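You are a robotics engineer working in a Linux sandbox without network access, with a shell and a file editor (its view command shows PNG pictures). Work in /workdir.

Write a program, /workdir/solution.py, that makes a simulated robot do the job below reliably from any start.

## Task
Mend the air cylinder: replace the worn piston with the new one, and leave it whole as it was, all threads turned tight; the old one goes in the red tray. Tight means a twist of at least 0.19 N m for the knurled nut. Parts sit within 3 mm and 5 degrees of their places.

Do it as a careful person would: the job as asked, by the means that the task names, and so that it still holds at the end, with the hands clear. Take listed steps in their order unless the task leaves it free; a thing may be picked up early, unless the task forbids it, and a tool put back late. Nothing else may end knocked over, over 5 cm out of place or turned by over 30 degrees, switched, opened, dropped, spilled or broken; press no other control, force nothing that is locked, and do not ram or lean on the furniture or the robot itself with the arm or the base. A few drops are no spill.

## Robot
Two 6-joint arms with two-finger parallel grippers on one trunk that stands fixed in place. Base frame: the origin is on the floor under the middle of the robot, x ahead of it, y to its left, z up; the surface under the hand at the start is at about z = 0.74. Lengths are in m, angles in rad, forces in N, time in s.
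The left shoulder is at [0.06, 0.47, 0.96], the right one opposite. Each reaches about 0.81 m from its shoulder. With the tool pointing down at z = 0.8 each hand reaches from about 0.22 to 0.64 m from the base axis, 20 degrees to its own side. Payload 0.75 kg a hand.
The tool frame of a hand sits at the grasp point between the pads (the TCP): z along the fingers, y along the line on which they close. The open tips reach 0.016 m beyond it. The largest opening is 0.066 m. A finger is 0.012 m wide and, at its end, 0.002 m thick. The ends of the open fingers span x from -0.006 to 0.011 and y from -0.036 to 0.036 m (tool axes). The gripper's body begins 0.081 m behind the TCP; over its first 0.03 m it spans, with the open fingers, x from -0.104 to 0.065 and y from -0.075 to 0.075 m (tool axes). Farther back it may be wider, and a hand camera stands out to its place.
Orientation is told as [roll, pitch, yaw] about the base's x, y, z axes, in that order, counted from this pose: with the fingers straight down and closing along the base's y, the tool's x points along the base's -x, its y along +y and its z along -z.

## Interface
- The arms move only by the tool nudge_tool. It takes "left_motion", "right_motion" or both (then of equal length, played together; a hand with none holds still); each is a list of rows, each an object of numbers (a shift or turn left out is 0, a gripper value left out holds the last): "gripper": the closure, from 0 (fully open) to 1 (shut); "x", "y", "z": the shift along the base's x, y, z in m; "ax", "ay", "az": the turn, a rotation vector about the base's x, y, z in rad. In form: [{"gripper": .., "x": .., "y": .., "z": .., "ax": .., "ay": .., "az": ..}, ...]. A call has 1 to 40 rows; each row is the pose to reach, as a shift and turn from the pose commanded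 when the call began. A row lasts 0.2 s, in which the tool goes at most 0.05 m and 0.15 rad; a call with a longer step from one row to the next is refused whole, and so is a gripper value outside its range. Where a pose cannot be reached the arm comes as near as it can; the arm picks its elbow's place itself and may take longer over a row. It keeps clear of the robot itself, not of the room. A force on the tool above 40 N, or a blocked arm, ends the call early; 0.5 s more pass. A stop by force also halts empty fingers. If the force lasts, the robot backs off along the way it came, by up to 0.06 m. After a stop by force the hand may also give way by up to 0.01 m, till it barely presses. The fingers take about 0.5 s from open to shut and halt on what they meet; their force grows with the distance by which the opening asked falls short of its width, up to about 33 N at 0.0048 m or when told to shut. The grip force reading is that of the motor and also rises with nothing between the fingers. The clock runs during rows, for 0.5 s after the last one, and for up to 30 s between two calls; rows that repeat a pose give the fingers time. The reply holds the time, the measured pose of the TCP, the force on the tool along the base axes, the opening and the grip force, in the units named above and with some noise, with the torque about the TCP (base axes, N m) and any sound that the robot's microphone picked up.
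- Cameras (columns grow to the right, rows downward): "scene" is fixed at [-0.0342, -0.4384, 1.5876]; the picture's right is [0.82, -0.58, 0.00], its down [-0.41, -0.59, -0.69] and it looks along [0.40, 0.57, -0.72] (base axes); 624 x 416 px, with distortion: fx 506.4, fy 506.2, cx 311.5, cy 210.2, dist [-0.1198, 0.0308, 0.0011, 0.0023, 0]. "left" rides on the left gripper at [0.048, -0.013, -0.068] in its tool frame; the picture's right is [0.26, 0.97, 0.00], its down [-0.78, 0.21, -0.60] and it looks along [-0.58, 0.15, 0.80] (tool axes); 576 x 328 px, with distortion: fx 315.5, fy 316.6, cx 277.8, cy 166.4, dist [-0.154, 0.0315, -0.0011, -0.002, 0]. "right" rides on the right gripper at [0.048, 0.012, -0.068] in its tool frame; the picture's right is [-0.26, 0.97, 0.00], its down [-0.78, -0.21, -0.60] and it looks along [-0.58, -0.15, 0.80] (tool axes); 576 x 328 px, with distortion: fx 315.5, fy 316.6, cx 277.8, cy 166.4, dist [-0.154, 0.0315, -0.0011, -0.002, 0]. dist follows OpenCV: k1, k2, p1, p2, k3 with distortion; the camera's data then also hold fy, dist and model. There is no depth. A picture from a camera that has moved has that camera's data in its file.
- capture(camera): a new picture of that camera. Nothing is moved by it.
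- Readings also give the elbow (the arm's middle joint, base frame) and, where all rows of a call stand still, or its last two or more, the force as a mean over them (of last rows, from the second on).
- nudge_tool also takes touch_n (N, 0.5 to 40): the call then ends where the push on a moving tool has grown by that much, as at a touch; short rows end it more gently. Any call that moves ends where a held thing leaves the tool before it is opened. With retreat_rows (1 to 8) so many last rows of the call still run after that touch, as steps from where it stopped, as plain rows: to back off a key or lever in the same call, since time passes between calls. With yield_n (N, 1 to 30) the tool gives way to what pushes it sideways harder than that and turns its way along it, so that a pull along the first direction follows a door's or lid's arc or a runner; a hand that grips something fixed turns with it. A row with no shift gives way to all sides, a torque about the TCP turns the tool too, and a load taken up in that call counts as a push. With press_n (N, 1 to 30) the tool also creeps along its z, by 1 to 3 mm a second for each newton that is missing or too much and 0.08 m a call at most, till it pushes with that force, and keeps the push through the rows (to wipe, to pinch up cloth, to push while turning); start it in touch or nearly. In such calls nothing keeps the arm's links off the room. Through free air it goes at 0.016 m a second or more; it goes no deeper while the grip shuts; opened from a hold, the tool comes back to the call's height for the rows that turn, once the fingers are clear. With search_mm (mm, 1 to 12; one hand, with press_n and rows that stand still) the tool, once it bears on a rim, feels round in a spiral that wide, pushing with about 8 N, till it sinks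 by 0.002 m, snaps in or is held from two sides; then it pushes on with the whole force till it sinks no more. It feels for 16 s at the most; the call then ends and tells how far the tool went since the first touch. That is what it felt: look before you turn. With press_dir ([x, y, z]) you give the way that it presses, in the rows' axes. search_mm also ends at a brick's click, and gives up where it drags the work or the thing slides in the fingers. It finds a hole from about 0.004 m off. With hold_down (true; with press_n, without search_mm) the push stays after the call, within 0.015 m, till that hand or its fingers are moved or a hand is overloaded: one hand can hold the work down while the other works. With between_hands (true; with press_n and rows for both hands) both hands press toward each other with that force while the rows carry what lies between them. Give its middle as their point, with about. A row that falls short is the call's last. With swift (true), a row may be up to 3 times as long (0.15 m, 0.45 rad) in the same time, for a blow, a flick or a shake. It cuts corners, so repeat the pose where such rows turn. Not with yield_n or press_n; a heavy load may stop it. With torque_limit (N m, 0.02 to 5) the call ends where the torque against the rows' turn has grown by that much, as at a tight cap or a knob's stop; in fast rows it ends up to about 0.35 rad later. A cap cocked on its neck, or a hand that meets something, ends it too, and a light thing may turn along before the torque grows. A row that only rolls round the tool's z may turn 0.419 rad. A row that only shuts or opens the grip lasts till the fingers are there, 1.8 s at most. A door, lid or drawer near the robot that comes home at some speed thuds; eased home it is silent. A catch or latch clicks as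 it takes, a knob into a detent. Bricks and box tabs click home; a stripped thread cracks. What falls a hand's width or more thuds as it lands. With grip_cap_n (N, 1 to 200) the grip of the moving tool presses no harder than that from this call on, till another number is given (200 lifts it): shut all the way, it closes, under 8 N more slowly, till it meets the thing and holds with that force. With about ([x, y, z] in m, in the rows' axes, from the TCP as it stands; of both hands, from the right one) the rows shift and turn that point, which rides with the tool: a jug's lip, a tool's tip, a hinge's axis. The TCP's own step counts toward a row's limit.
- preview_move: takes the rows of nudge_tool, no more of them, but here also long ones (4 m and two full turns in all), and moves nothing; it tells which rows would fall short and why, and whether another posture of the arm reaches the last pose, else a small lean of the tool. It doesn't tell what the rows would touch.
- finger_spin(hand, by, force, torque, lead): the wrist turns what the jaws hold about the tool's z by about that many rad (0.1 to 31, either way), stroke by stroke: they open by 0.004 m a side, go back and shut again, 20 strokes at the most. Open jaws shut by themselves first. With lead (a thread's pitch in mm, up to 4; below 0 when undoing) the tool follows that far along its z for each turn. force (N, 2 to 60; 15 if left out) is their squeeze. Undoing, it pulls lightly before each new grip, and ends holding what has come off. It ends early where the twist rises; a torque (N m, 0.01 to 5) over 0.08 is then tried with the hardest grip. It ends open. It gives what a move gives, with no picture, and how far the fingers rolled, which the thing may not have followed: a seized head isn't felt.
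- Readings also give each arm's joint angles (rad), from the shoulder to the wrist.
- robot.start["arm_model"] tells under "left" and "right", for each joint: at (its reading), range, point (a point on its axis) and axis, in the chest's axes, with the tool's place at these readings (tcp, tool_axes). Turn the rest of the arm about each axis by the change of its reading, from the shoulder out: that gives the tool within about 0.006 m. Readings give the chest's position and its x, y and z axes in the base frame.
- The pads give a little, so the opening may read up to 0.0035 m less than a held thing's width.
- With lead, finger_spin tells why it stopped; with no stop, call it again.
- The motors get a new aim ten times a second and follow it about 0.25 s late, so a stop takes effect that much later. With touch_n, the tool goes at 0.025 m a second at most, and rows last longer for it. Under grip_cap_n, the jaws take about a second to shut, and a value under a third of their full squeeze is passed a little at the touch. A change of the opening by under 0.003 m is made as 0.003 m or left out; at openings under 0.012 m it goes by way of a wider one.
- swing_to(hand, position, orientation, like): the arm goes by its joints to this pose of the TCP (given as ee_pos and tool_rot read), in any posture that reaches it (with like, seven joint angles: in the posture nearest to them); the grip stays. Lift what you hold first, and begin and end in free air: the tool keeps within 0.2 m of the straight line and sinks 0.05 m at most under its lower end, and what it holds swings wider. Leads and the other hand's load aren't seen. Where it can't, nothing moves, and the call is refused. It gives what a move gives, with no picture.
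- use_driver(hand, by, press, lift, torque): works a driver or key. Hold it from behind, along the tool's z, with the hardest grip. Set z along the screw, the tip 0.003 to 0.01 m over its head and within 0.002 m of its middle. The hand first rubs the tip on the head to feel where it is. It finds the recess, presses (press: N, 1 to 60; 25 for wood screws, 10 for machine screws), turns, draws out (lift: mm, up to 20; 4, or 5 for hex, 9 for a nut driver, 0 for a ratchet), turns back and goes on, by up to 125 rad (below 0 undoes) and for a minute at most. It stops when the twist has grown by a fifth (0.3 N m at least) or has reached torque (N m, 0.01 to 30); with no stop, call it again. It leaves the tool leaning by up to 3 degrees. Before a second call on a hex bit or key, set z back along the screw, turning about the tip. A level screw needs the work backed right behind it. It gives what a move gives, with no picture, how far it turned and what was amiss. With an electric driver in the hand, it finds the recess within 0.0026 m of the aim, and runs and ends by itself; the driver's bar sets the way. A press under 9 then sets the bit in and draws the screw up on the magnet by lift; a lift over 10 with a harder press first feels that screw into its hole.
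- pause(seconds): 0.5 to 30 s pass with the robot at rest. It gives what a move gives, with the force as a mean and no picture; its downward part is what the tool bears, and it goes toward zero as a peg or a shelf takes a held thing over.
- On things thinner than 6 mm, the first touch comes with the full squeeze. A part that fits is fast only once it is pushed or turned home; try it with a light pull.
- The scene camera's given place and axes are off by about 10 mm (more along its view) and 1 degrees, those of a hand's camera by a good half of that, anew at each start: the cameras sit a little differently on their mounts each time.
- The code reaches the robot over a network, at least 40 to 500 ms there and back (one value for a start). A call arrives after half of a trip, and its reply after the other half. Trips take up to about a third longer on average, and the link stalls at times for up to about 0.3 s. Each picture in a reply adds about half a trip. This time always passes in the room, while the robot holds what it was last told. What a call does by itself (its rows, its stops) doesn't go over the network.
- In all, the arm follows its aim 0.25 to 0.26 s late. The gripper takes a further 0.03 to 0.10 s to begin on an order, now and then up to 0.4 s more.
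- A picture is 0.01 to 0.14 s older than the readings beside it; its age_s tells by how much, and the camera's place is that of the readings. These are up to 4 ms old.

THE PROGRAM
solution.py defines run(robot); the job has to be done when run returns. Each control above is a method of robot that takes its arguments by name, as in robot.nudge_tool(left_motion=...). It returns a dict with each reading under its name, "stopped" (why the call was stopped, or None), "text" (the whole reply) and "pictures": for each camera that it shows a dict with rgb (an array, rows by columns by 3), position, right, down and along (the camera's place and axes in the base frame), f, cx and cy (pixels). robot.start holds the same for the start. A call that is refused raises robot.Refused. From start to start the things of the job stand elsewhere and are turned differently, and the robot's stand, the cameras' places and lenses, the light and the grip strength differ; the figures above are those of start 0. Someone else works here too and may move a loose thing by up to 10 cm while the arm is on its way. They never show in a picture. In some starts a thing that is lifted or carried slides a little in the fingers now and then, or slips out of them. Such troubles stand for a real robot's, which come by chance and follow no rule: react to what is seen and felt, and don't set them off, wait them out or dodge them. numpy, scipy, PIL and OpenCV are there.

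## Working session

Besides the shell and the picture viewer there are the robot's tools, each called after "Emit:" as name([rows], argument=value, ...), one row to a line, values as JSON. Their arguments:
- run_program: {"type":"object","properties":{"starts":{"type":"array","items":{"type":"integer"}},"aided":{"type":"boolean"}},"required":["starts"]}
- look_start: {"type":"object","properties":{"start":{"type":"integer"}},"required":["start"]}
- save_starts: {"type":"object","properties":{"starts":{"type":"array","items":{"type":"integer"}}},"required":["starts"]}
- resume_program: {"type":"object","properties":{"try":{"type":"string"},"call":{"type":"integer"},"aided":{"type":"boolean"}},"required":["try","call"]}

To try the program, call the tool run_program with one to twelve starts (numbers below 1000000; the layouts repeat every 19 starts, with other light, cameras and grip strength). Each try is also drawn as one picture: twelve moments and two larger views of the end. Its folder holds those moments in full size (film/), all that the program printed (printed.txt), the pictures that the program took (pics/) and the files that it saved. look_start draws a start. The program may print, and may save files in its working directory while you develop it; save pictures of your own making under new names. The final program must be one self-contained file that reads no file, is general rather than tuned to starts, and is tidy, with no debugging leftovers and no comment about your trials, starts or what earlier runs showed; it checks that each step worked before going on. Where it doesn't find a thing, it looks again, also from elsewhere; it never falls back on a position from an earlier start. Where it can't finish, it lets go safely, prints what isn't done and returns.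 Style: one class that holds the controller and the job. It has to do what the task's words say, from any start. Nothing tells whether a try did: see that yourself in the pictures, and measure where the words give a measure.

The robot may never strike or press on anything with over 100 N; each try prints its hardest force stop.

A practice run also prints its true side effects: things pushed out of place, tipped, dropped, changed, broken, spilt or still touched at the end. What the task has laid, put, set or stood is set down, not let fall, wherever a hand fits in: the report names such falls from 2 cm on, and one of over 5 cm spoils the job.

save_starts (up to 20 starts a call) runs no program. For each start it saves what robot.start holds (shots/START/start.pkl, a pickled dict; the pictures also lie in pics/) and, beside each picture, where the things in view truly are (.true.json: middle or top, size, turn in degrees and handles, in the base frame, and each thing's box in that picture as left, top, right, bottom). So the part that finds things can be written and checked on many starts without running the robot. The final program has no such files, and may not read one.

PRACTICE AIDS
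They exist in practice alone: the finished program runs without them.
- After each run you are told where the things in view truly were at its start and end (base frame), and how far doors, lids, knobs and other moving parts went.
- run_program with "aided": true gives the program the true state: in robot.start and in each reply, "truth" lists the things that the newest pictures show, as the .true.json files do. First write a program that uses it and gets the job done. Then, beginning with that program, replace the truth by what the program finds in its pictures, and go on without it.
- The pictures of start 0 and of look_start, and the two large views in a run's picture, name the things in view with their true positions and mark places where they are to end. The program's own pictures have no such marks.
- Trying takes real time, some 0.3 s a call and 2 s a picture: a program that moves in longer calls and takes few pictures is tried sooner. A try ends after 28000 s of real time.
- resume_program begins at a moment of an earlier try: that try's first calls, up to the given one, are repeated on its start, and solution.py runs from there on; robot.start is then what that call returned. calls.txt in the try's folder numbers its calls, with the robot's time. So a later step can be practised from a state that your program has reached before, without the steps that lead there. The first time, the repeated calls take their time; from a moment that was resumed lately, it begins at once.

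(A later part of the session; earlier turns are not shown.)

View /tmp/m.png

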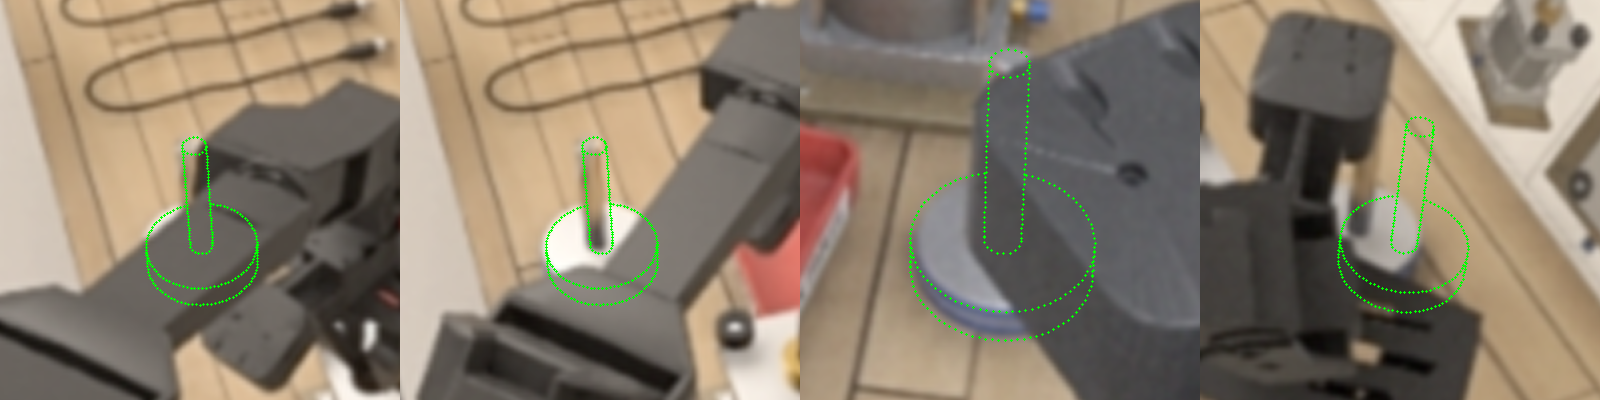

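```bash
cd /workdir; wc -l src/*.py; cat src/a_geom.py src/b_vision.py
```

```text
  233 src/a_geom.py
  419 src/b_vision.py
   97 src/c_parts.py
  357 src/d_ctrl.py
  707 src/e_job.py
 1813 total
"""Mend the air cylinder: swap the worn piston for the new one and close the cylinder again.

The hand cameras are calibrated on the fingertips and the arms on the cylinder itself; all parts
are then located by fitting their outlines to the pictures. Poses are 4x4 matrices in a level
world frame that nearly coincides with the robot's base frame.
"""
from contextlib import suppress
from itertools import chain, islice, product
from types import SimpleNamespace as Record

import cv2
import numpy as np
from scipy.spatial import ConvexHull
from scipy.spatial.transform import Rotation

HANDS = ("left", "right")
TRIES = 12
JOINTS = [0, 1, 3, 4, 5, 6]                   # the readings hold one joint that does not move
TOOL_DOWN = np.diag([-1.0, 1.0, -1.0])
UP = np.array([0.0, 0.0, 1.0])
COMPASS = np.array([(np.cos(angle), np.sin(angle), 0.0) for angle in np.arange(16) * np.pi / 8])
TABLE = 0.74
CELL = 0.005
GRID = np.stack(np.meshgrid(np.arange(0.1, 0.8, CELL), np.arange(-0.55, 0.55, CELL), 0.0, indexing="ij"), -1)[:, :, 0]
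WRIST = 0.2                                   # from the wrist's centre to the TCP
FULL_OPENING = 0.066
TIP = 0.016                                   # from the TCP to the fingers' ends
FINGER = np.array([(-0.0017, 0, 0.016), (0.0082, 0, 0.016), (0.0082, 0.002, 0.016), (-0.0017, 0.002, 0.016),
                   (0.0142, 0.002, -0.014), (0.0142, 0.015, -0.014), (-0.0196, 0.0049, -0.034), (-0.032, 0.008, -0.068),
                   (0.021, 0.06, -0.014), (-0.032, 0.06, -0.068), (0.025, 0.008, -0.05)])
STRAIGHT_ELBOW = 0.23
STRETCH = 0.6                                 # the farthest that the wrist is taken from the shoulder

STRENGTH = 1.16                               # the moment, in kg m, that the shoulder is asked to lift
MAX_LEAN = 0.65                               # beyond it, a part is set down on the way and gripped anew

# The joints rest short of their command by a sag, give or take their friction;
# at the shoulder, both grow with its moment.
SAG = np.array([0.0, 0.0, -0.0075, 0.0, -0.001, 0.0])
SAG_BY_MOMENT = np.array([0.0, -0.0245, 0.0, 0.0, 0.0, 0.0])
FRICTION = np.array([0.0015, 0.0, 0.005, 0.0, 0.0, 0.0])
FRICTION_BY_MOMENT = np.array([0.0, 0.016, 0.0, 0.0, 0.0, 0.0])
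STIFFNESS = np.array([86.0, 250.0, 250.0, 60.0, 100.0, 7.7])

SWINGS = np.array([0.0, -0.5, 0.5, -1.0, 1.0, -1.5, 1.5, -2.1, 2.1, -2.7, 2.7])     # turns of the hand to choose from
SWEEP = 2.9                                   # half of the wrist's stroke on a nut
STROKE_OPENING = 0.031                        # clears both the nut and the piston rod
SNUG, ENOUGH, TIGHT = 0.13, 0.255, 0.3        # twists as the wrist feels them, its own friction included


# ---------------------------------------------------------------------------------- geometry

def turn(vector):
    """The rotation matrix of a rotation vector."""
    return cv2.Rodrigues(np.asarray(vector, float))[0]


def turn_vector(matrix):
    return Rotation.from_matrix(matrix).as_rotvec()


def frame(position=(0, 0, 0), axes=None):
    pose = np.eye(4)
    pose[:3, 3] = position
    if axes is not None:
        pose[:3, :3] = axes
    return pose


def inverse(pose):
    return frame(-pose[:3, :3].T @ pose[:3, 3], pose[:3, :3].T)


def apply(pose, points):
    return np.asarray(points, float) @ pose[:3, :3].T + pose[:3, 3]


def offset(six):
    """The pose made of a shift and a rotation vector."""
    return frame(six[:3], turn(six[3:]))


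def offset_of(pose):
    return np.r_[pose[:3, 3], turn_vector(pose[:3, :3])]


def spread_about(origin, deviations):
    """The covariance of a pose that may shift along and turn about the axes of a frame in it."""
    axes = origin[:3, :3]
    carry = np.block([[axes, np.cross(origin[:3, 3], axes.T).T], [np.zeros((3, 3)), axes]])
    return carry @ np.diag(np.square(deviations)) @ carry.T


def turned_about(pose, point, vector):
    return frame(point, turn(vector)) @ shifted(pose, -np.asarray(point))


def shifted(pose, shift):
    return frame(pose[:3, 3] + shift, pose[:3, :3])


def raised(pose, height):
    return shifted(pose, height * UP)


def between(a, b, share):
    way = turn_vector(b[:3, :3] @ a[:3, :3].T)
    return frame(a[:3, 3] + share * (b[:3, 3] - a[:3, 3]), turn(share * way) @ a[:3, :3])


def eased(start, goal, speed):
    """The rows of a straight move that starts and ends gently."""
    way = pose_error(goal, start)
    count = int(1.4 * max(norm(way[:3]) / (0.2 * speed), norm(way[3:]) / 0.1)) + 1
    share = np.arange(1, count + 1) / count
    return [between(start, goal, s) for s in 0.2 * share + 0.8 * share * share * (3 - 2 * share)]


def norm(vector):
    return float(np.linalg.norm(vector))


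def apart(a, b):
    """The level distance between two poses."""
    return norm(a[:2, 3] - b[:2, 3])


def cell_of(point):
    """The index of the grid's cell nearest to a point."""
    return tuple(((point - GRID[0, 0])[:2] / CELL).round().astype(int).clip(0, np.array(GRID.shape[:2]) - 1))


def heading(angle):
    return np.array([np.cos(angle), np.sin(angle), 0.0])


def bearing(vector):
    return float(np.arctan2(vector[1], vector[0]))


def wrap(angle, period=2 * np.pi):
    return (angle + period / 2) % period - period / 2


def tilt_of(pose):
    """The angle of a pose's z from the vertical, up or down."""
    return float(np.arccos(np.clip(abs(pose[2, 2]), 0, 1)))


def is_upright(pose):
    return pose[2, 2] > 0.9


def angle_between(a, b):
    return norm(pose_error(a, b)[3:])


def slant(grip):
    """The tool's lean at which a part that it holds like this is upright."""
    return float(np.arctan2(-grip[0, 2], -grip[2, 2]))


def yaw_of(tool):
    return bearing(tool[:3, 1]) - np.pi / 2


def tool_pose(position, yaw, lean=0.0):
    """Fingers down, with the camera looking and the fingertips leaning toward yaw."""
    return frame(position, turn(lean * np.cross(heading(yaw), UP)) @ turn(yaw * UP) @ TOOL_DOWN)


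def hand_points(opening):
    """Points on the underside of hand and wrist in the tool frame, the four corners of the fingertips first."""
    sections = ((0.016, -0.0017, 0.0082, 0.002), (0.0, -0.007, 0.012, 0.009), (-0.016, -0.014, 0.016, 0.017), (-0.04, -0.023, 0.025, 0.027))
    fingers = [(x, side * (opening / 2 + out), z) for z, *across, out in sections for x in across for side in (-1, 1)]
    camera = product((0.04, 0.052, 0.064), np.linspace(-0.03, 0.03, 5), [-0.056])
    rail = product(np.linspace(-0.03, 0.065, 7), np.linspace(-0.077, 0.077, 11), [-0.072])
    block = product(np.linspace(-0.112, -0.04, 6), np.linspace(-0.05, 0.05, 7), [-0.09])
    wrist = [0.05 * way - back * UP for way in COMPASS for back in np.arange(0.12, 0.25, 0.02)]
    return np.array([*fingers, *camera, *rail, *block, *wrist])


def meets_platform(tool):
    """Whether the hand comes too near to the platform that carries the arms."""
    points = apply(tool, [(0, 0, -0.083), (-0.06, 0, -0.154)])
    return (points[:, 0] < np.interp(points[:, 2], (0.8, 0.9, 0.93), (0.255, 0.215, 0.0))).any()


def shoulder_moment(wrist_out, wrist_up, tip_out, load):
    """What arm and load weigh on the shoulder, in kg m, from where the wrist and the TCP are."""
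    upper, fore, stretch = 0.306, 0.3, np.hypot(wrist_out, wrist_up)
    bend = np.arccos(np.clip((stretch ** 2 + upper ** 2 - fore ** 2) / (2 * stretch * upper), -1, 1))
    elbow_out = upper * np.cos(np.arctan2(wrist_up, wrist_out) + bend)
    return 0.843 * elbow_out + 0.948 * wrist_out + (0.365 + load / 9.81) * tip_out


def forward(arm, angles):
    """The tool's pose at these joint angles, and its Jacobian."""
    pose, axes, points = np.eye(4), [], []
    for axis, point, angle in zip(arm.axes, arm.points, angles - arm.zero):
        axes.append(pose[:3, :3] @ axis)
        points.append(apply(pose, point))
        rotation = turn(axis * angle)
        pose = pose @ frame(point - rotation @ point, rotation)
    pose = pose @ arm.tool
    axes = np.array(axes)
    return pose, np.r_[np.cross(axes, pose[:3, 3] - np.array(points)).T, axes.T]


def pose_error(goal, pose):
    return np.r_[goal[:3, 3] - pose[:3, 3], turn_vector(goal[:3, :3] @ pose[:3, :3].T)]


def short_steps(arm, commands):
    """The commands, with more between them where a step would be too long for a row."""
    steps = [arm.command]
    for command in commands:
        way = pose_error(forward(arm, command)[0], forward(arm, steps[-1])[0])
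        steps += list(np.linspace(steps[-1], command, int(max(norm(way[:3]) / 0.046, norm(way[3:]) / 0.14)) + 2)[1:])
    return steps[1:]


def backward(arm, goal, angles):
    """Joint angles for a tool pose, starting from the given ones, and the error that is left."""
    for _ in range(40):
        pose, jacobian = forward(arm, angles)
        error = pose_error(goal, pose)
        if np.abs(error).max() < 2e-6:
            break
        step = jacobian.T @ np.linalg.solve(jacobian @ jacobian.T + 1e-6 * np.eye(6), error)
        angles = np.clip(angles + step * min(1.0, 0.4 / np.abs(step).max()), *arm.limits)
    return angles, np.abs(error).max()


# ---------------------------------------------------------------------------------- shapes

def prism(corners, low, high, edges=True):
    """An upright convex solid; its corners run anticlockwise."""
    corners = np.asarray(corners, float)
    sides = np.roll(corners, -1, 0) - corners
    out = sides[:, ::-1] * [1, -1] / np.linalg.norm(sides, axis=1)[:, None]
    shape = Record(planes=np.r_[np.c_[out, np.zeros(len(out))], [UP, -UP]],
                   reach=np.r_[(out * corners).sum(1), high, -low], round=None, edges=[],
                   corners=np.array([[*corner, z] for corner in corners for z in (low, high)]))
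    if edges:
        for a, side in zip(corners, sides):
            shape.edges += [segment(np.r_[a, z], np.r_[a + side, z]) for z in (low, high)]
    return shape


def box(low, high):
    return prism([[high[0], low[1]], high[:2], [low[0], high[1]], low[:2]], low[2], high[2])


def plate(half_x, half_y, chamfer, low, high):
    x, y, c = half_x, half_y, chamfer
    return prism([[x, c - y], [x, y - c], [x - c, y], [c - x, y],
                  [-x, y - c], [-x, c - y], [c - x, -y], [x - c, -y]], low, high)


def segment(a, b, dark=0, step=0.003):
    """Points along an edge: place, direction and whether it is darker on its left."""
    count = max(1, int(norm(b - a) / step))
    points = a + (np.arange(count)[:, None] + 0.5) / count * (b - a)
    return np.c_[points, np.tile(np.r_[(b - a) / norm(b - a), dark], (count, 1))]


def circle(centre, radius, z, dark=0):
    angles = np.linspace(0, 2 * np.pi, max(14, int(2 * np.pi * radius / 0.0027)), endpoint=False)
    cos, sin, one = np.cos(angles), np.sin(angles), np.ones(len(angles))
    return np.c_[centre[0] + radius * cos, centre[1] + radius * sin, z * one, -sin, cos, 0 * one, dark * one]


def ring(centre, radius, z, dark=0):
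    """A round edge that hides nothing."""
    return Record(planes=None, round=None, edges=[circle(centre, radius, z, dark)])


def rod(centre, radius, low, high, dark=0, ends=(True, True)):
    """An upright round solid."""
    centre, angles = np.asarray(centre, float)[:2], np.arange(20) * np.pi / 10
    shape = prism(centre + radius * np.c_[np.cos(angles), np.sin(angles)], low, high, False)
    shape.round = Record(centre=centre, radius=radius, low=low, high=high, dark=dark, ends=ends)
    return shape


def round_edges(solid, eye):
    """The rims of a round solid and its two side lines as seen from the eye."""
    edges, view = [], eye[:2] - solid.centre
    for shown, z, outside in zip(solid.ends, (solid.low, solid.high), (-1, 1)):
        if shown:
            above = np.sign(eye[2] - z)
            rim = circle(solid.centre, solid.radius, z, solid.dark * above)
            rim[((rim[:, :2] - solid.centre) @ view > solid.radius ** 2) == (above == outside), 6] = 0
            edges.append(rim)
    if norm(view) > solid.radius:
        for side in (1, -1):
            angle = bearing(view) + side * np.arccos(solid.radius / norm(view))
            foot = solid.centre + solid.radius * heading(angle)[:2]
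            ends = [np.r_[foot, solid.low], np.r_[foot, solid.high]][::side]
            edges.append(segment(*ends, dark=solid.dark))
    return edges


def hidden(points, eye, shapes):
    behind = np.zeros(len(points), bool)
    for shape in shapes:
        if shape.planes is not None:
            slope = (points - eye) @ shape.planes.T
            slope[np.abs(slope) < 1e-12] = 1e-12
            hit = (shape.reach - 0.0002 - shape.planes @ eye) / slope
            enter = np.where(slope < 0, hit, 0).max(1)
            behind |= np.where(slope > 0, hit, 1).min(1).clip(max=1) > enter.clip(min=0)
    return behind


def gaps(points, things):
    """For each point, about how far it is outside these things, given as (shapes, pose)."""
    least = np.inf
    for shapes, pose in things:
        local = apply(inverse(pose), points)
        for shape in shapes:
            if shape.planes is not None:
                least = np.minimum(least, (local @ shape.planes.T - shape.reach).max(-1))
    return least


def finger_edges(opening):
    """The straight edges of both fingertips in the tool frame."""
    lines = [((0.0087, 0.0030, 0.0135), (0.0132, 0.0128, -0.0090), 0.0018),
             ((-0.0001, 0.0, 0.0161), (0.0066, 0.0, 0.0160), 0.0011),
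             ((-0.0196, 0.0049, -0.0339), (-0.0022, 0.0001, 0.0148), 0.0026)]
    edges = []
    for side in (1, -1):
        for a, b, step in lines:
            ends = [(np.array(p) + [0, opening / 2, 0]) * [1, side, 1] for p in (a, b)]
            edges.append(segment(*ends[::-side], dark=1, step=step))
    return np.concatenate(edges)


# ---------------------------------------------------------------------------------- pictures

def make_view(picture):
    rgb = np.asarray(picture["rgb"], np.float32)
    axes = np.array([picture["right"], picture["down"], picture["along"]], float).T
    lens = np.array([[picture["f"], 0, picture["cx"]], [0, picture.get("fy", picture["f"]), picture["cy"]], [0, 0, 1]])
    return Record(image=cv2.GaussianBlur(rgb, (0, 0), 0.7), lens=lens,
                  dist=np.array(picture.get("dist", np.zeros(5)), float),
                  pose=frame(picture["position"], Rotation.from_matrix(axes).as_matrix()),
                  free=np.ones(rgb.shape[:2], np.uint8), size=np.array(rgb.shape[1::-1]), covers=[], maps=None)


def project(view, points):
    """Pixels of points given in the camera's frame."""
    depth = np.maximum(points[..., 2], 1e-3)
    x, y = points[..., 0] / depth, points[..., 1] / depth
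    r2 = np.minimum(x * x + y * y, 2.5)
    k1, k2, p1, p2, k3 = view.dist
    gain = 1 + r2 * (k1 + r2 * (k2 + r2 * k3))
    bent = np.stack([x * gain + 2 * p1 * x * y + p2 * (r2 + 2 * x * x),
                     y * gain + p1 * (r2 + 2 * y * y) + 2 * p2 * x * y], -1)
    return bent * np.diag(view.lens)[:2] + view.lens[:2, 2]


def rays(view, pixels):
    """Unit directions of pixels in the camera's frame."""
    flat = cv2.undistortPointsIter(np.asarray(pixels, float).reshape(-1, 1, 2), view.lens, view.dist,
                                   None, None, (3, 30, 1e-9)).reshape(-1, 2)
    lines = np.c_[flat, np.ones(len(flat))]
    return lines / np.linalg.norm(lines, axis=1)[:, None]


def sample(image, pixels, border=cv2.BORDER_REPLICATE):
    pixels = pixels.astype(np.float32)
    return cv2.remap(image, pixels[..., 0], pixels[..., 1], cv2.INTER_LINEAR, borderMode=border)


def silhouette(view, solids):
    """Which pixels are covered by these convex solids, each given by its corners in the camera's frame."""
    mask = np.zeros(view.free.shape, np.uint8)
    for corners in solids:
        if corners[:, 2].max() > 0.02:
            pixels = np.clip(project(view, corners), -3000, 3000).round().astype(np.int32)
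            cv2.fillPoly(mask, [cv2.convexHull(pixels)], 1)
    return mask > 0


def covered(view, things):
    """Which pixels are covered by these things, given as (shapes, world pose)."""
    back = inverse(view.pose)
    return silhouette(view, [apply(back @ pose, shape.corners) for shapes, pose in things for shape in shapes if shape.planes is not None])


def add_fingers(view, mount, opening):
    """Note what the fingers hide: as solids, and as the pixels that they cover."""
    solids = []
    for side in (1, -1):
        corners = (FINGER + [0, opening / 2, 0]) * [1, side, 1]
        planes = ConvexHull(corners).equations
        solids.append(Record(planes=planes[:, :3], reach=0.0012 * (side * planes[:, 1] > -0.9) - planes[:, 3]))
        view.free[silhouette(view, [apply(inverse(mount), corners)])] = 0
    view.free = cv2.erode(view.free, np.ones((7, 7), np.uint8))
    view.covers = [(solids, inverse(mount))]


def in_view(view, pixels):
    return ((pixels > 3) & (pixels < view.size - 4)).all(-1)


def edge_pixels(view, pose, edges):
    """Pixels and normals of edge points; pose leads from the thing's frame to the camera's."""
    pixels = project(view, apply(pose, edges[:, :3]))
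    along = project(view, apply(pose, edges[:, :3] + 1e-4 * edges[:, 3:6])) - pixels
    return pixels, along[:, ::-1] * [-1, 1] / (np.linalg.norm(along, axis=1)[:, None] + 1e-9)


def visible_edges(view, shapes, pose, others=()):
    """The edge points of a thing that neither it nor the others, as (shapes, pose), hide."""
    eye = inverse(pose)[:3, 3]
    edges = np.concatenate([edge for shape in shapes
                            for edge in (round_edges(shape.round, eye) if shape.round else shape.edges)])
    edges = edges[in_view(view, project(view, apply(pose, edges[:, :3])))]
    edges = edges[~hidden(edges[:, :3], eye, shapes)]
    for other, other_pose in [*others, *view.covers]:
        back = inverse(other_pose)
        edges = edges[~hidden(apply(back @ pose, edges[:, :3]), back[:3, 3], other)]
    return edges


def nearest_edges(view, pixels, normals, dark, window):
    """For each pixel, the distance along its normal to the picture's edge and that edge's strength."""
    steps = np.arange(-window - 1, window + 1.01, 0.5)
    line = pixels[:, None] + steps[None, :, None] * normals[:, None]
    aside = (normals[:, ::-1] * [1, -1])[:, None]
    profile = sum(sample(view.image, line + k * aside) for k in (-1, 0, 1)) / 3
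    change, steps = profile[:, 2:] - profile[:, :-2], steps[1:-1]
    slope = np.where(dark[:, None] * change.sum(2) < 0, 0.0, np.sqrt((change ** 2).mean(2)))
    inner = slope[:, 1:-1]
    merit = ((inner >= slope[:, 2:]) & (inner > slope[:, :-2])) * np.sqrt(inner) * np.exp(-(steps[1:-1] / window) ** 2)
    row, best = np.arange(len(pixels)), merit.argmax(1) + 1
    a, b, c = slope[row, best - 1], slope[row, best], slope[row, best + 1]
    distance = steps[best] + np.clip(0.25 * (a - c) / np.minimum(a - 2 * b + c, -1e-6), -0.5, 0.5)
    return distance, np.where(merit.max(1) > 0, b, 0.0)


def no_fit(pose):
    return Record(pose=pose, score=0.0, count=0, information=np.zeros((6, 6)))


def fit_edges(view, edges_at, pose, spread, windows=(5, 3, 2, 2), prior=None):
    """Refine a pose (thing to camera) so that the thing's edges meet the picture's.

    spread is the covariance, or the six deviations, of the prior pose in the thing's own frame.
    """
    spread = np.asarray(spread, float)
    belief = np.linalg.inv(spread) if spread.ndim == 2 else np.diag(spread ** -2.0)
    prior = pose if prior is None else prior
    result = no_fit(pose)
    for window in windows:
        edges = edges_at(result.pose)
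        if len(edges) < 12:
            return no_fit(pose)
        pixels, normals = edge_pixels(view, result.pose, edges)
        distance, strength = nearest_edges(view, pixels, normals, edges[:, 6], window)
        moved = [project(view, apply(result.pose @ offset(1e-5 * unit), edges[:, :3])) for unit in np.eye(6)]
        jacobian = np.stack([((m - pixels) * normals).sum(1) / 1e-5 for m in moved], 1)
        so_far, step = offset_of(inverse(prior) @ result.pose), np.zeros(6)
        for _ in range(5):
            miss = distance - jacobian @ step
            weight = (strength > 2) * strength / (strength + 8) / (1 + (4 * miss / window) ** 2) * (2 / window) ** 2
            information = jacobian.T @ (jacobian * weight[:, None])
            step = np.linalg.solve(information + belief, jacobian.T @ (weight * distance) - belief @ so_far)
        met = (np.abs(distance - jacobian @ step) < 1) & (strength > 2.5)
        result = Record(pose=result.pose @ offset(step), score=float(met.mean()), count=int(met.sum()),
                        information=information)
    return result


def edge_maps(image, blur):
    """For 16 directions, how clearly each pixel lies on an edge across it: any edge, and one that brightens."""
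    smooth = cv2.GaussianBlur(image, (0, 0), blur)
    gx, gy = (cv2.Sobel(smooth, -1, *order) * blur / 8 for order in ((1, 0), (0, 1)))
    xx, xy, yy = (gx * gx).mean(2), (gx * gy).mean(2), (gy * gy).mean(2)
    power, light_x, light_y = xx + yy + 1e-6, gx.sum(2), gy.sum(2)
    clear = np.sqrt(power) / (np.sqrt(power) + 5)
    maps = []
    for angle in np.arange(16) * np.pi / 8:
        c, s = float(np.cos(angle)), float(np.sin(angle))
        across = ((c * c * xx + 2 * c * s * xy + s * s * yy) / power) ** 3 * clear
        maps.append((across, across * (c * light_x + s * light_y > 0)))
    return np.array(maps, np.float32)


def direction_index(normals):
    return np.round(np.arctan2(normals[:, 1], normals[:, 0]) / (np.pi / 8)).astype(int) % 16


def peaks(score, count, radius):
    """The best places (column, row) in a score map, kept apart by the radius."""
    score, found = score.copy(), []
    for _ in range(count):
        row, column = np.unravel_index(score.argmax(), score.shape)
        found.append((float(score[row, column]), np.array([column, row])))
        cv2.circle(score, (int(column), int(row)), int(radius), -1e3, -1)
    return found


def slide_edges(view, edges_at, poses, reach, count=3, up=None, allowed=lambda pose: True):
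    """Slide each pose across the picture by up to reach pixels; the best results that are allowed, best first.

    With up, the poses glide in the planes across that direction; without, they swing round the camera.
    """
    if view.maps is None:
        view.maps = edge_maps(view.image, 1.5) - 0.15
        view.maps[:, :, view.free == 0] = 0
    maps, found = np.pad(view.maps, ((0, 0), (0, 0), (reach, reach), (reach, reach))), []
    for pose in poses:
        edges = edges_at(pose)
        if len(edges) < 12:
            continue
        pixels, normals = edge_pixels(view, pose, edges)
        total = sum(maps[k, int(dark), y:y + 2 * reach + 1:2, x:x + 2 * reach + 1:2]
                    for (x, y), k, dark in zip(pixels.round().astype(int), direction_index(normals), edges[:, 6]))
        for score, spot in peaks(total / np.sqrt(len(edges)), count, 4):
            a, b = rays(view, [pixels.mean(0), pixels.mean(0) + 2 * spot - reach])
            if up is None:
                found.append((score, frame(axes=turn(np.cross(a, b))) @ pose))
            elif max(a @ up, b @ up) < -0.15:
                depth = apply(pose, edges[:, :3].mean(0)) @ up
                found.append((score, shifted(pose, depth * (b / (b @ up) - a / (a @ up)))))
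    return list(islice(filter(allowed, (pose for _, pose in sorted(found, key=lambda item: -item[0])[:400])), count))


def merit(fit):
    return fit.score * np.sqrt(fit.count)


def fit_standing(view, shapes, poses, reach, spread, others=(), plausibility=lambda place: 1.0):
    """The best fit of a thing near these world poses that is plausible; place is its world pose."""
    back = inverse(view.pose)
    covers = [(other, back @ pose) for other, pose in others]

    def edges_at(pose):
        return visible_edges(view, shapes, pose, covers)

    guesses, fits = [back @ pose for pose in poses], [no_fit(back)]
    if reach:
        guesses = slide_edges(view, edges_at, guesses, reach, 4, back[:3, 2], lambda pose: plausibility(view.pose @ pose) > 0.5)
    for guess in guesses:
        fits.append(fit_edges(view, edges_at, guess, spread))
        fits[-1].score *= np.interp(plausibility(view.pose @ fits[-1].pose), (0.4, 0.55, 0.8), (0, 0.85, 1))
    fit = max(fits, key=merit)
    fit.place = view.pose @ fit.pose
    return fit


def scan_places(view, height, middle, radius):
    """Points at this height within the radius of the middle, spread evenly over the picture."""
    pixels = np.stack(np.meshgrid(*(np.arange(20, size, 40) for size in view.size)), -1).reshape(-1, 2)
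    lines, eye = rays(view, pixels) @ view.pose[:3, :3].T, view.pose[:3, 3]
    lines = lines[lines[:, 2] < -0.2]
    points = eye + lines * (height - eye[2]) / lines[:, 2:]
    return points[np.linalg.norm(points[:, :2] - middle[:2], axis=1) < radius]


def top_view(view, height):
    """The picture's colours on the level grid at this height; black where it does not show the grid."""
    points = apply(inverse(view.pose), GRID + height * UP)
    pixels = project(view, points)
    colours = sample(view.image * view.free[..., None], pixels, cv2.BORDER_CONSTANT)
    return colours * (points[..., 2] > 0.6 * np.linalg.norm(points, axis=-1))[..., None]


def is_red(colours):
    return (colours[..., 0] > 1.9 * colours[..., 1:].max(-1)) & (colours[..., 0] > 50)


def is_bench(colours, middle):
    """Which cells have the colour that prevails on the bench round the middle."""
    tint = np.log(colours[..., :2] + 4) - np.log(colours[..., 1:] + 4)
    light = colours.mean(-1)
    warm = (tint.min(-1) > 0.05) & (light > 45) & ~is_red(colours)
    near = warm & (np.linalg.norm(GRID[..., :2] - middle[:2], axis=-1) < 0.3)
    if near.sum() < 200:
        return np.zeros(light.shape, bool)
    alike = np.abs(tint - np.median(tint[near], 0)).max(-1) < 0.16
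    return cv2.medianBlur((warm & alike & (light > 0.55 * np.median(light[near]))).astype(np.uint8), 5) > 0


def bench_colour(view, middle):
    """The bench's colour round the middle, or None if the picture shows too little of it."""
    colours = top_view(view, TABLE)
    colours = colours[is_bench(colours, middle) & (colours.min(-1) > 0)]
    return np.median(colours, 0) if len(colours) > 50 else None


def has_tone(view, part, pose, bench):
    """Whether the picture is as light and as blue, beside the bench's colour, as the part would be in this pose."""
    pixels = project(view, apply(inverse(view.pose) @ pose, part.patch))
    columns, rows = pixels[in_view(view, pixels)].round().astype(int).T
    colours = view.image[rows, columns][view.free[rows, columns] > 0]
    if len(colours) < 0.3 * len(pixels) or bench is None:
        return False
    ratio = (np.median(colours, 0) + 1) / bench
    return ratio.mean() < part.light and part.blue[0] < ratio[2] / ratio[0] < part.blue[1]


def darkness(view, part, pose, usable):
    """How cleanly the outline of a black part in this pose divides dark pixels from light ones; 1 at best."""
    body, red = covered(view, [(part.shapes, pose)]), view.image[..., 0]
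    size = 2 * int(0.08 * np.sqrt(body.sum())) + 5
    rim = (cv2.dilate(body.astype(np.uint8), np.ones((size, size))) > 0) & ~body
    inside, outside = red[body & usable], red[rim & usable]
    if len(inside) <= 0.3 * body.sum() or len(outside) <= 0.2 * rim.sum() or np.median(inside) > 0.75 * np.median(outside):
        return 0.0
    level = 0.58 * np.median(inside) + 0.42 * np.median(outside)
    return float((inside < level).mean() - (outside < level).mean())


def spottiness(view, points, usable):
    """For each point, how much it looks as if something black, of a nut's size, lay there; 1 at best."""
    def reds(radius):
        local = apply(inverse(view.pose), points[:, None] + radius * COMPASS + 0.011 * UP)
        pixels = project(view, local)
        seen = (sample(np.float32(usable), pixels, cv2.BORDER_CONSTANT) > 0.9) & (local[..., 2] > 0.6 * np.linalg.norm(local, axis=-1))
        return sample(view.image, pixels)[..., 0], seen

    (inner, inner_seen), (outer, outer_seen) = reds(0.006), reds(0.024)
    level = np.percentile(np.where(inner_seen, inner, 255), 70, axis=1) + 5
    return ((1 - level[:, None] / (outer + 5)).clip(0, 0.6) / 0.6 * outer_seen).sum(1) / outer_seen.sum(1).clip(min=9)


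def fit_tray(views, middle, before=None):
    """The tray's pose from where the views show red or bench: as before if nothing speaks against that, None if in doubt."""
    def inside(points):
        return (np.abs(points)[..., :2] < TRAY_SIZE[:2] / 2 - 0.004).all(-1)

    evidence = np.zeros(GRID.shape[:2], np.float32)
    for view in views:
        foot, rim = top_view(view, TABLE + TRAY_FLOOR), top_view(view, TABLE + TRAY_SIZE[2])
        evidence += 1.0 * (is_red(foot) & is_red(rim)) - (is_bench(foot, middle) | is_bench(rim, middle))
    if before is not None and (evidence[inside(apply(inverse(before), GRID))] < 0).mean() < 0.08:
        return before
    cells = np.stack(np.meshgrid(*[np.arange(-22, 23) * CELL] * 2, 0.0, indexing="ij"), -1)[:, :, 0]
    yaws = np.arange(0, np.pi, np.pi / 30)
    masks = [np.float32(inside(cells @ turn(yaw * UP))) for yaw in yaws]
    scores = np.array([cv2.filter2D(evidence.clip(-1, 1), -1, mask / mask.sum(), borderType=cv2.BORDER_CONSTANT) for mask in masks])
    score = scores.max(0)
    places = GRID[score > score.max() - 0.03]
    if score.max() < 0.45 or np.ptp(places, axis=0).max() > 0.03:
        return None
    return frame(places.mean(0) + TABLE * UP, turn(yaws[scores.max((1, 2)).argmax()] * UP))
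```

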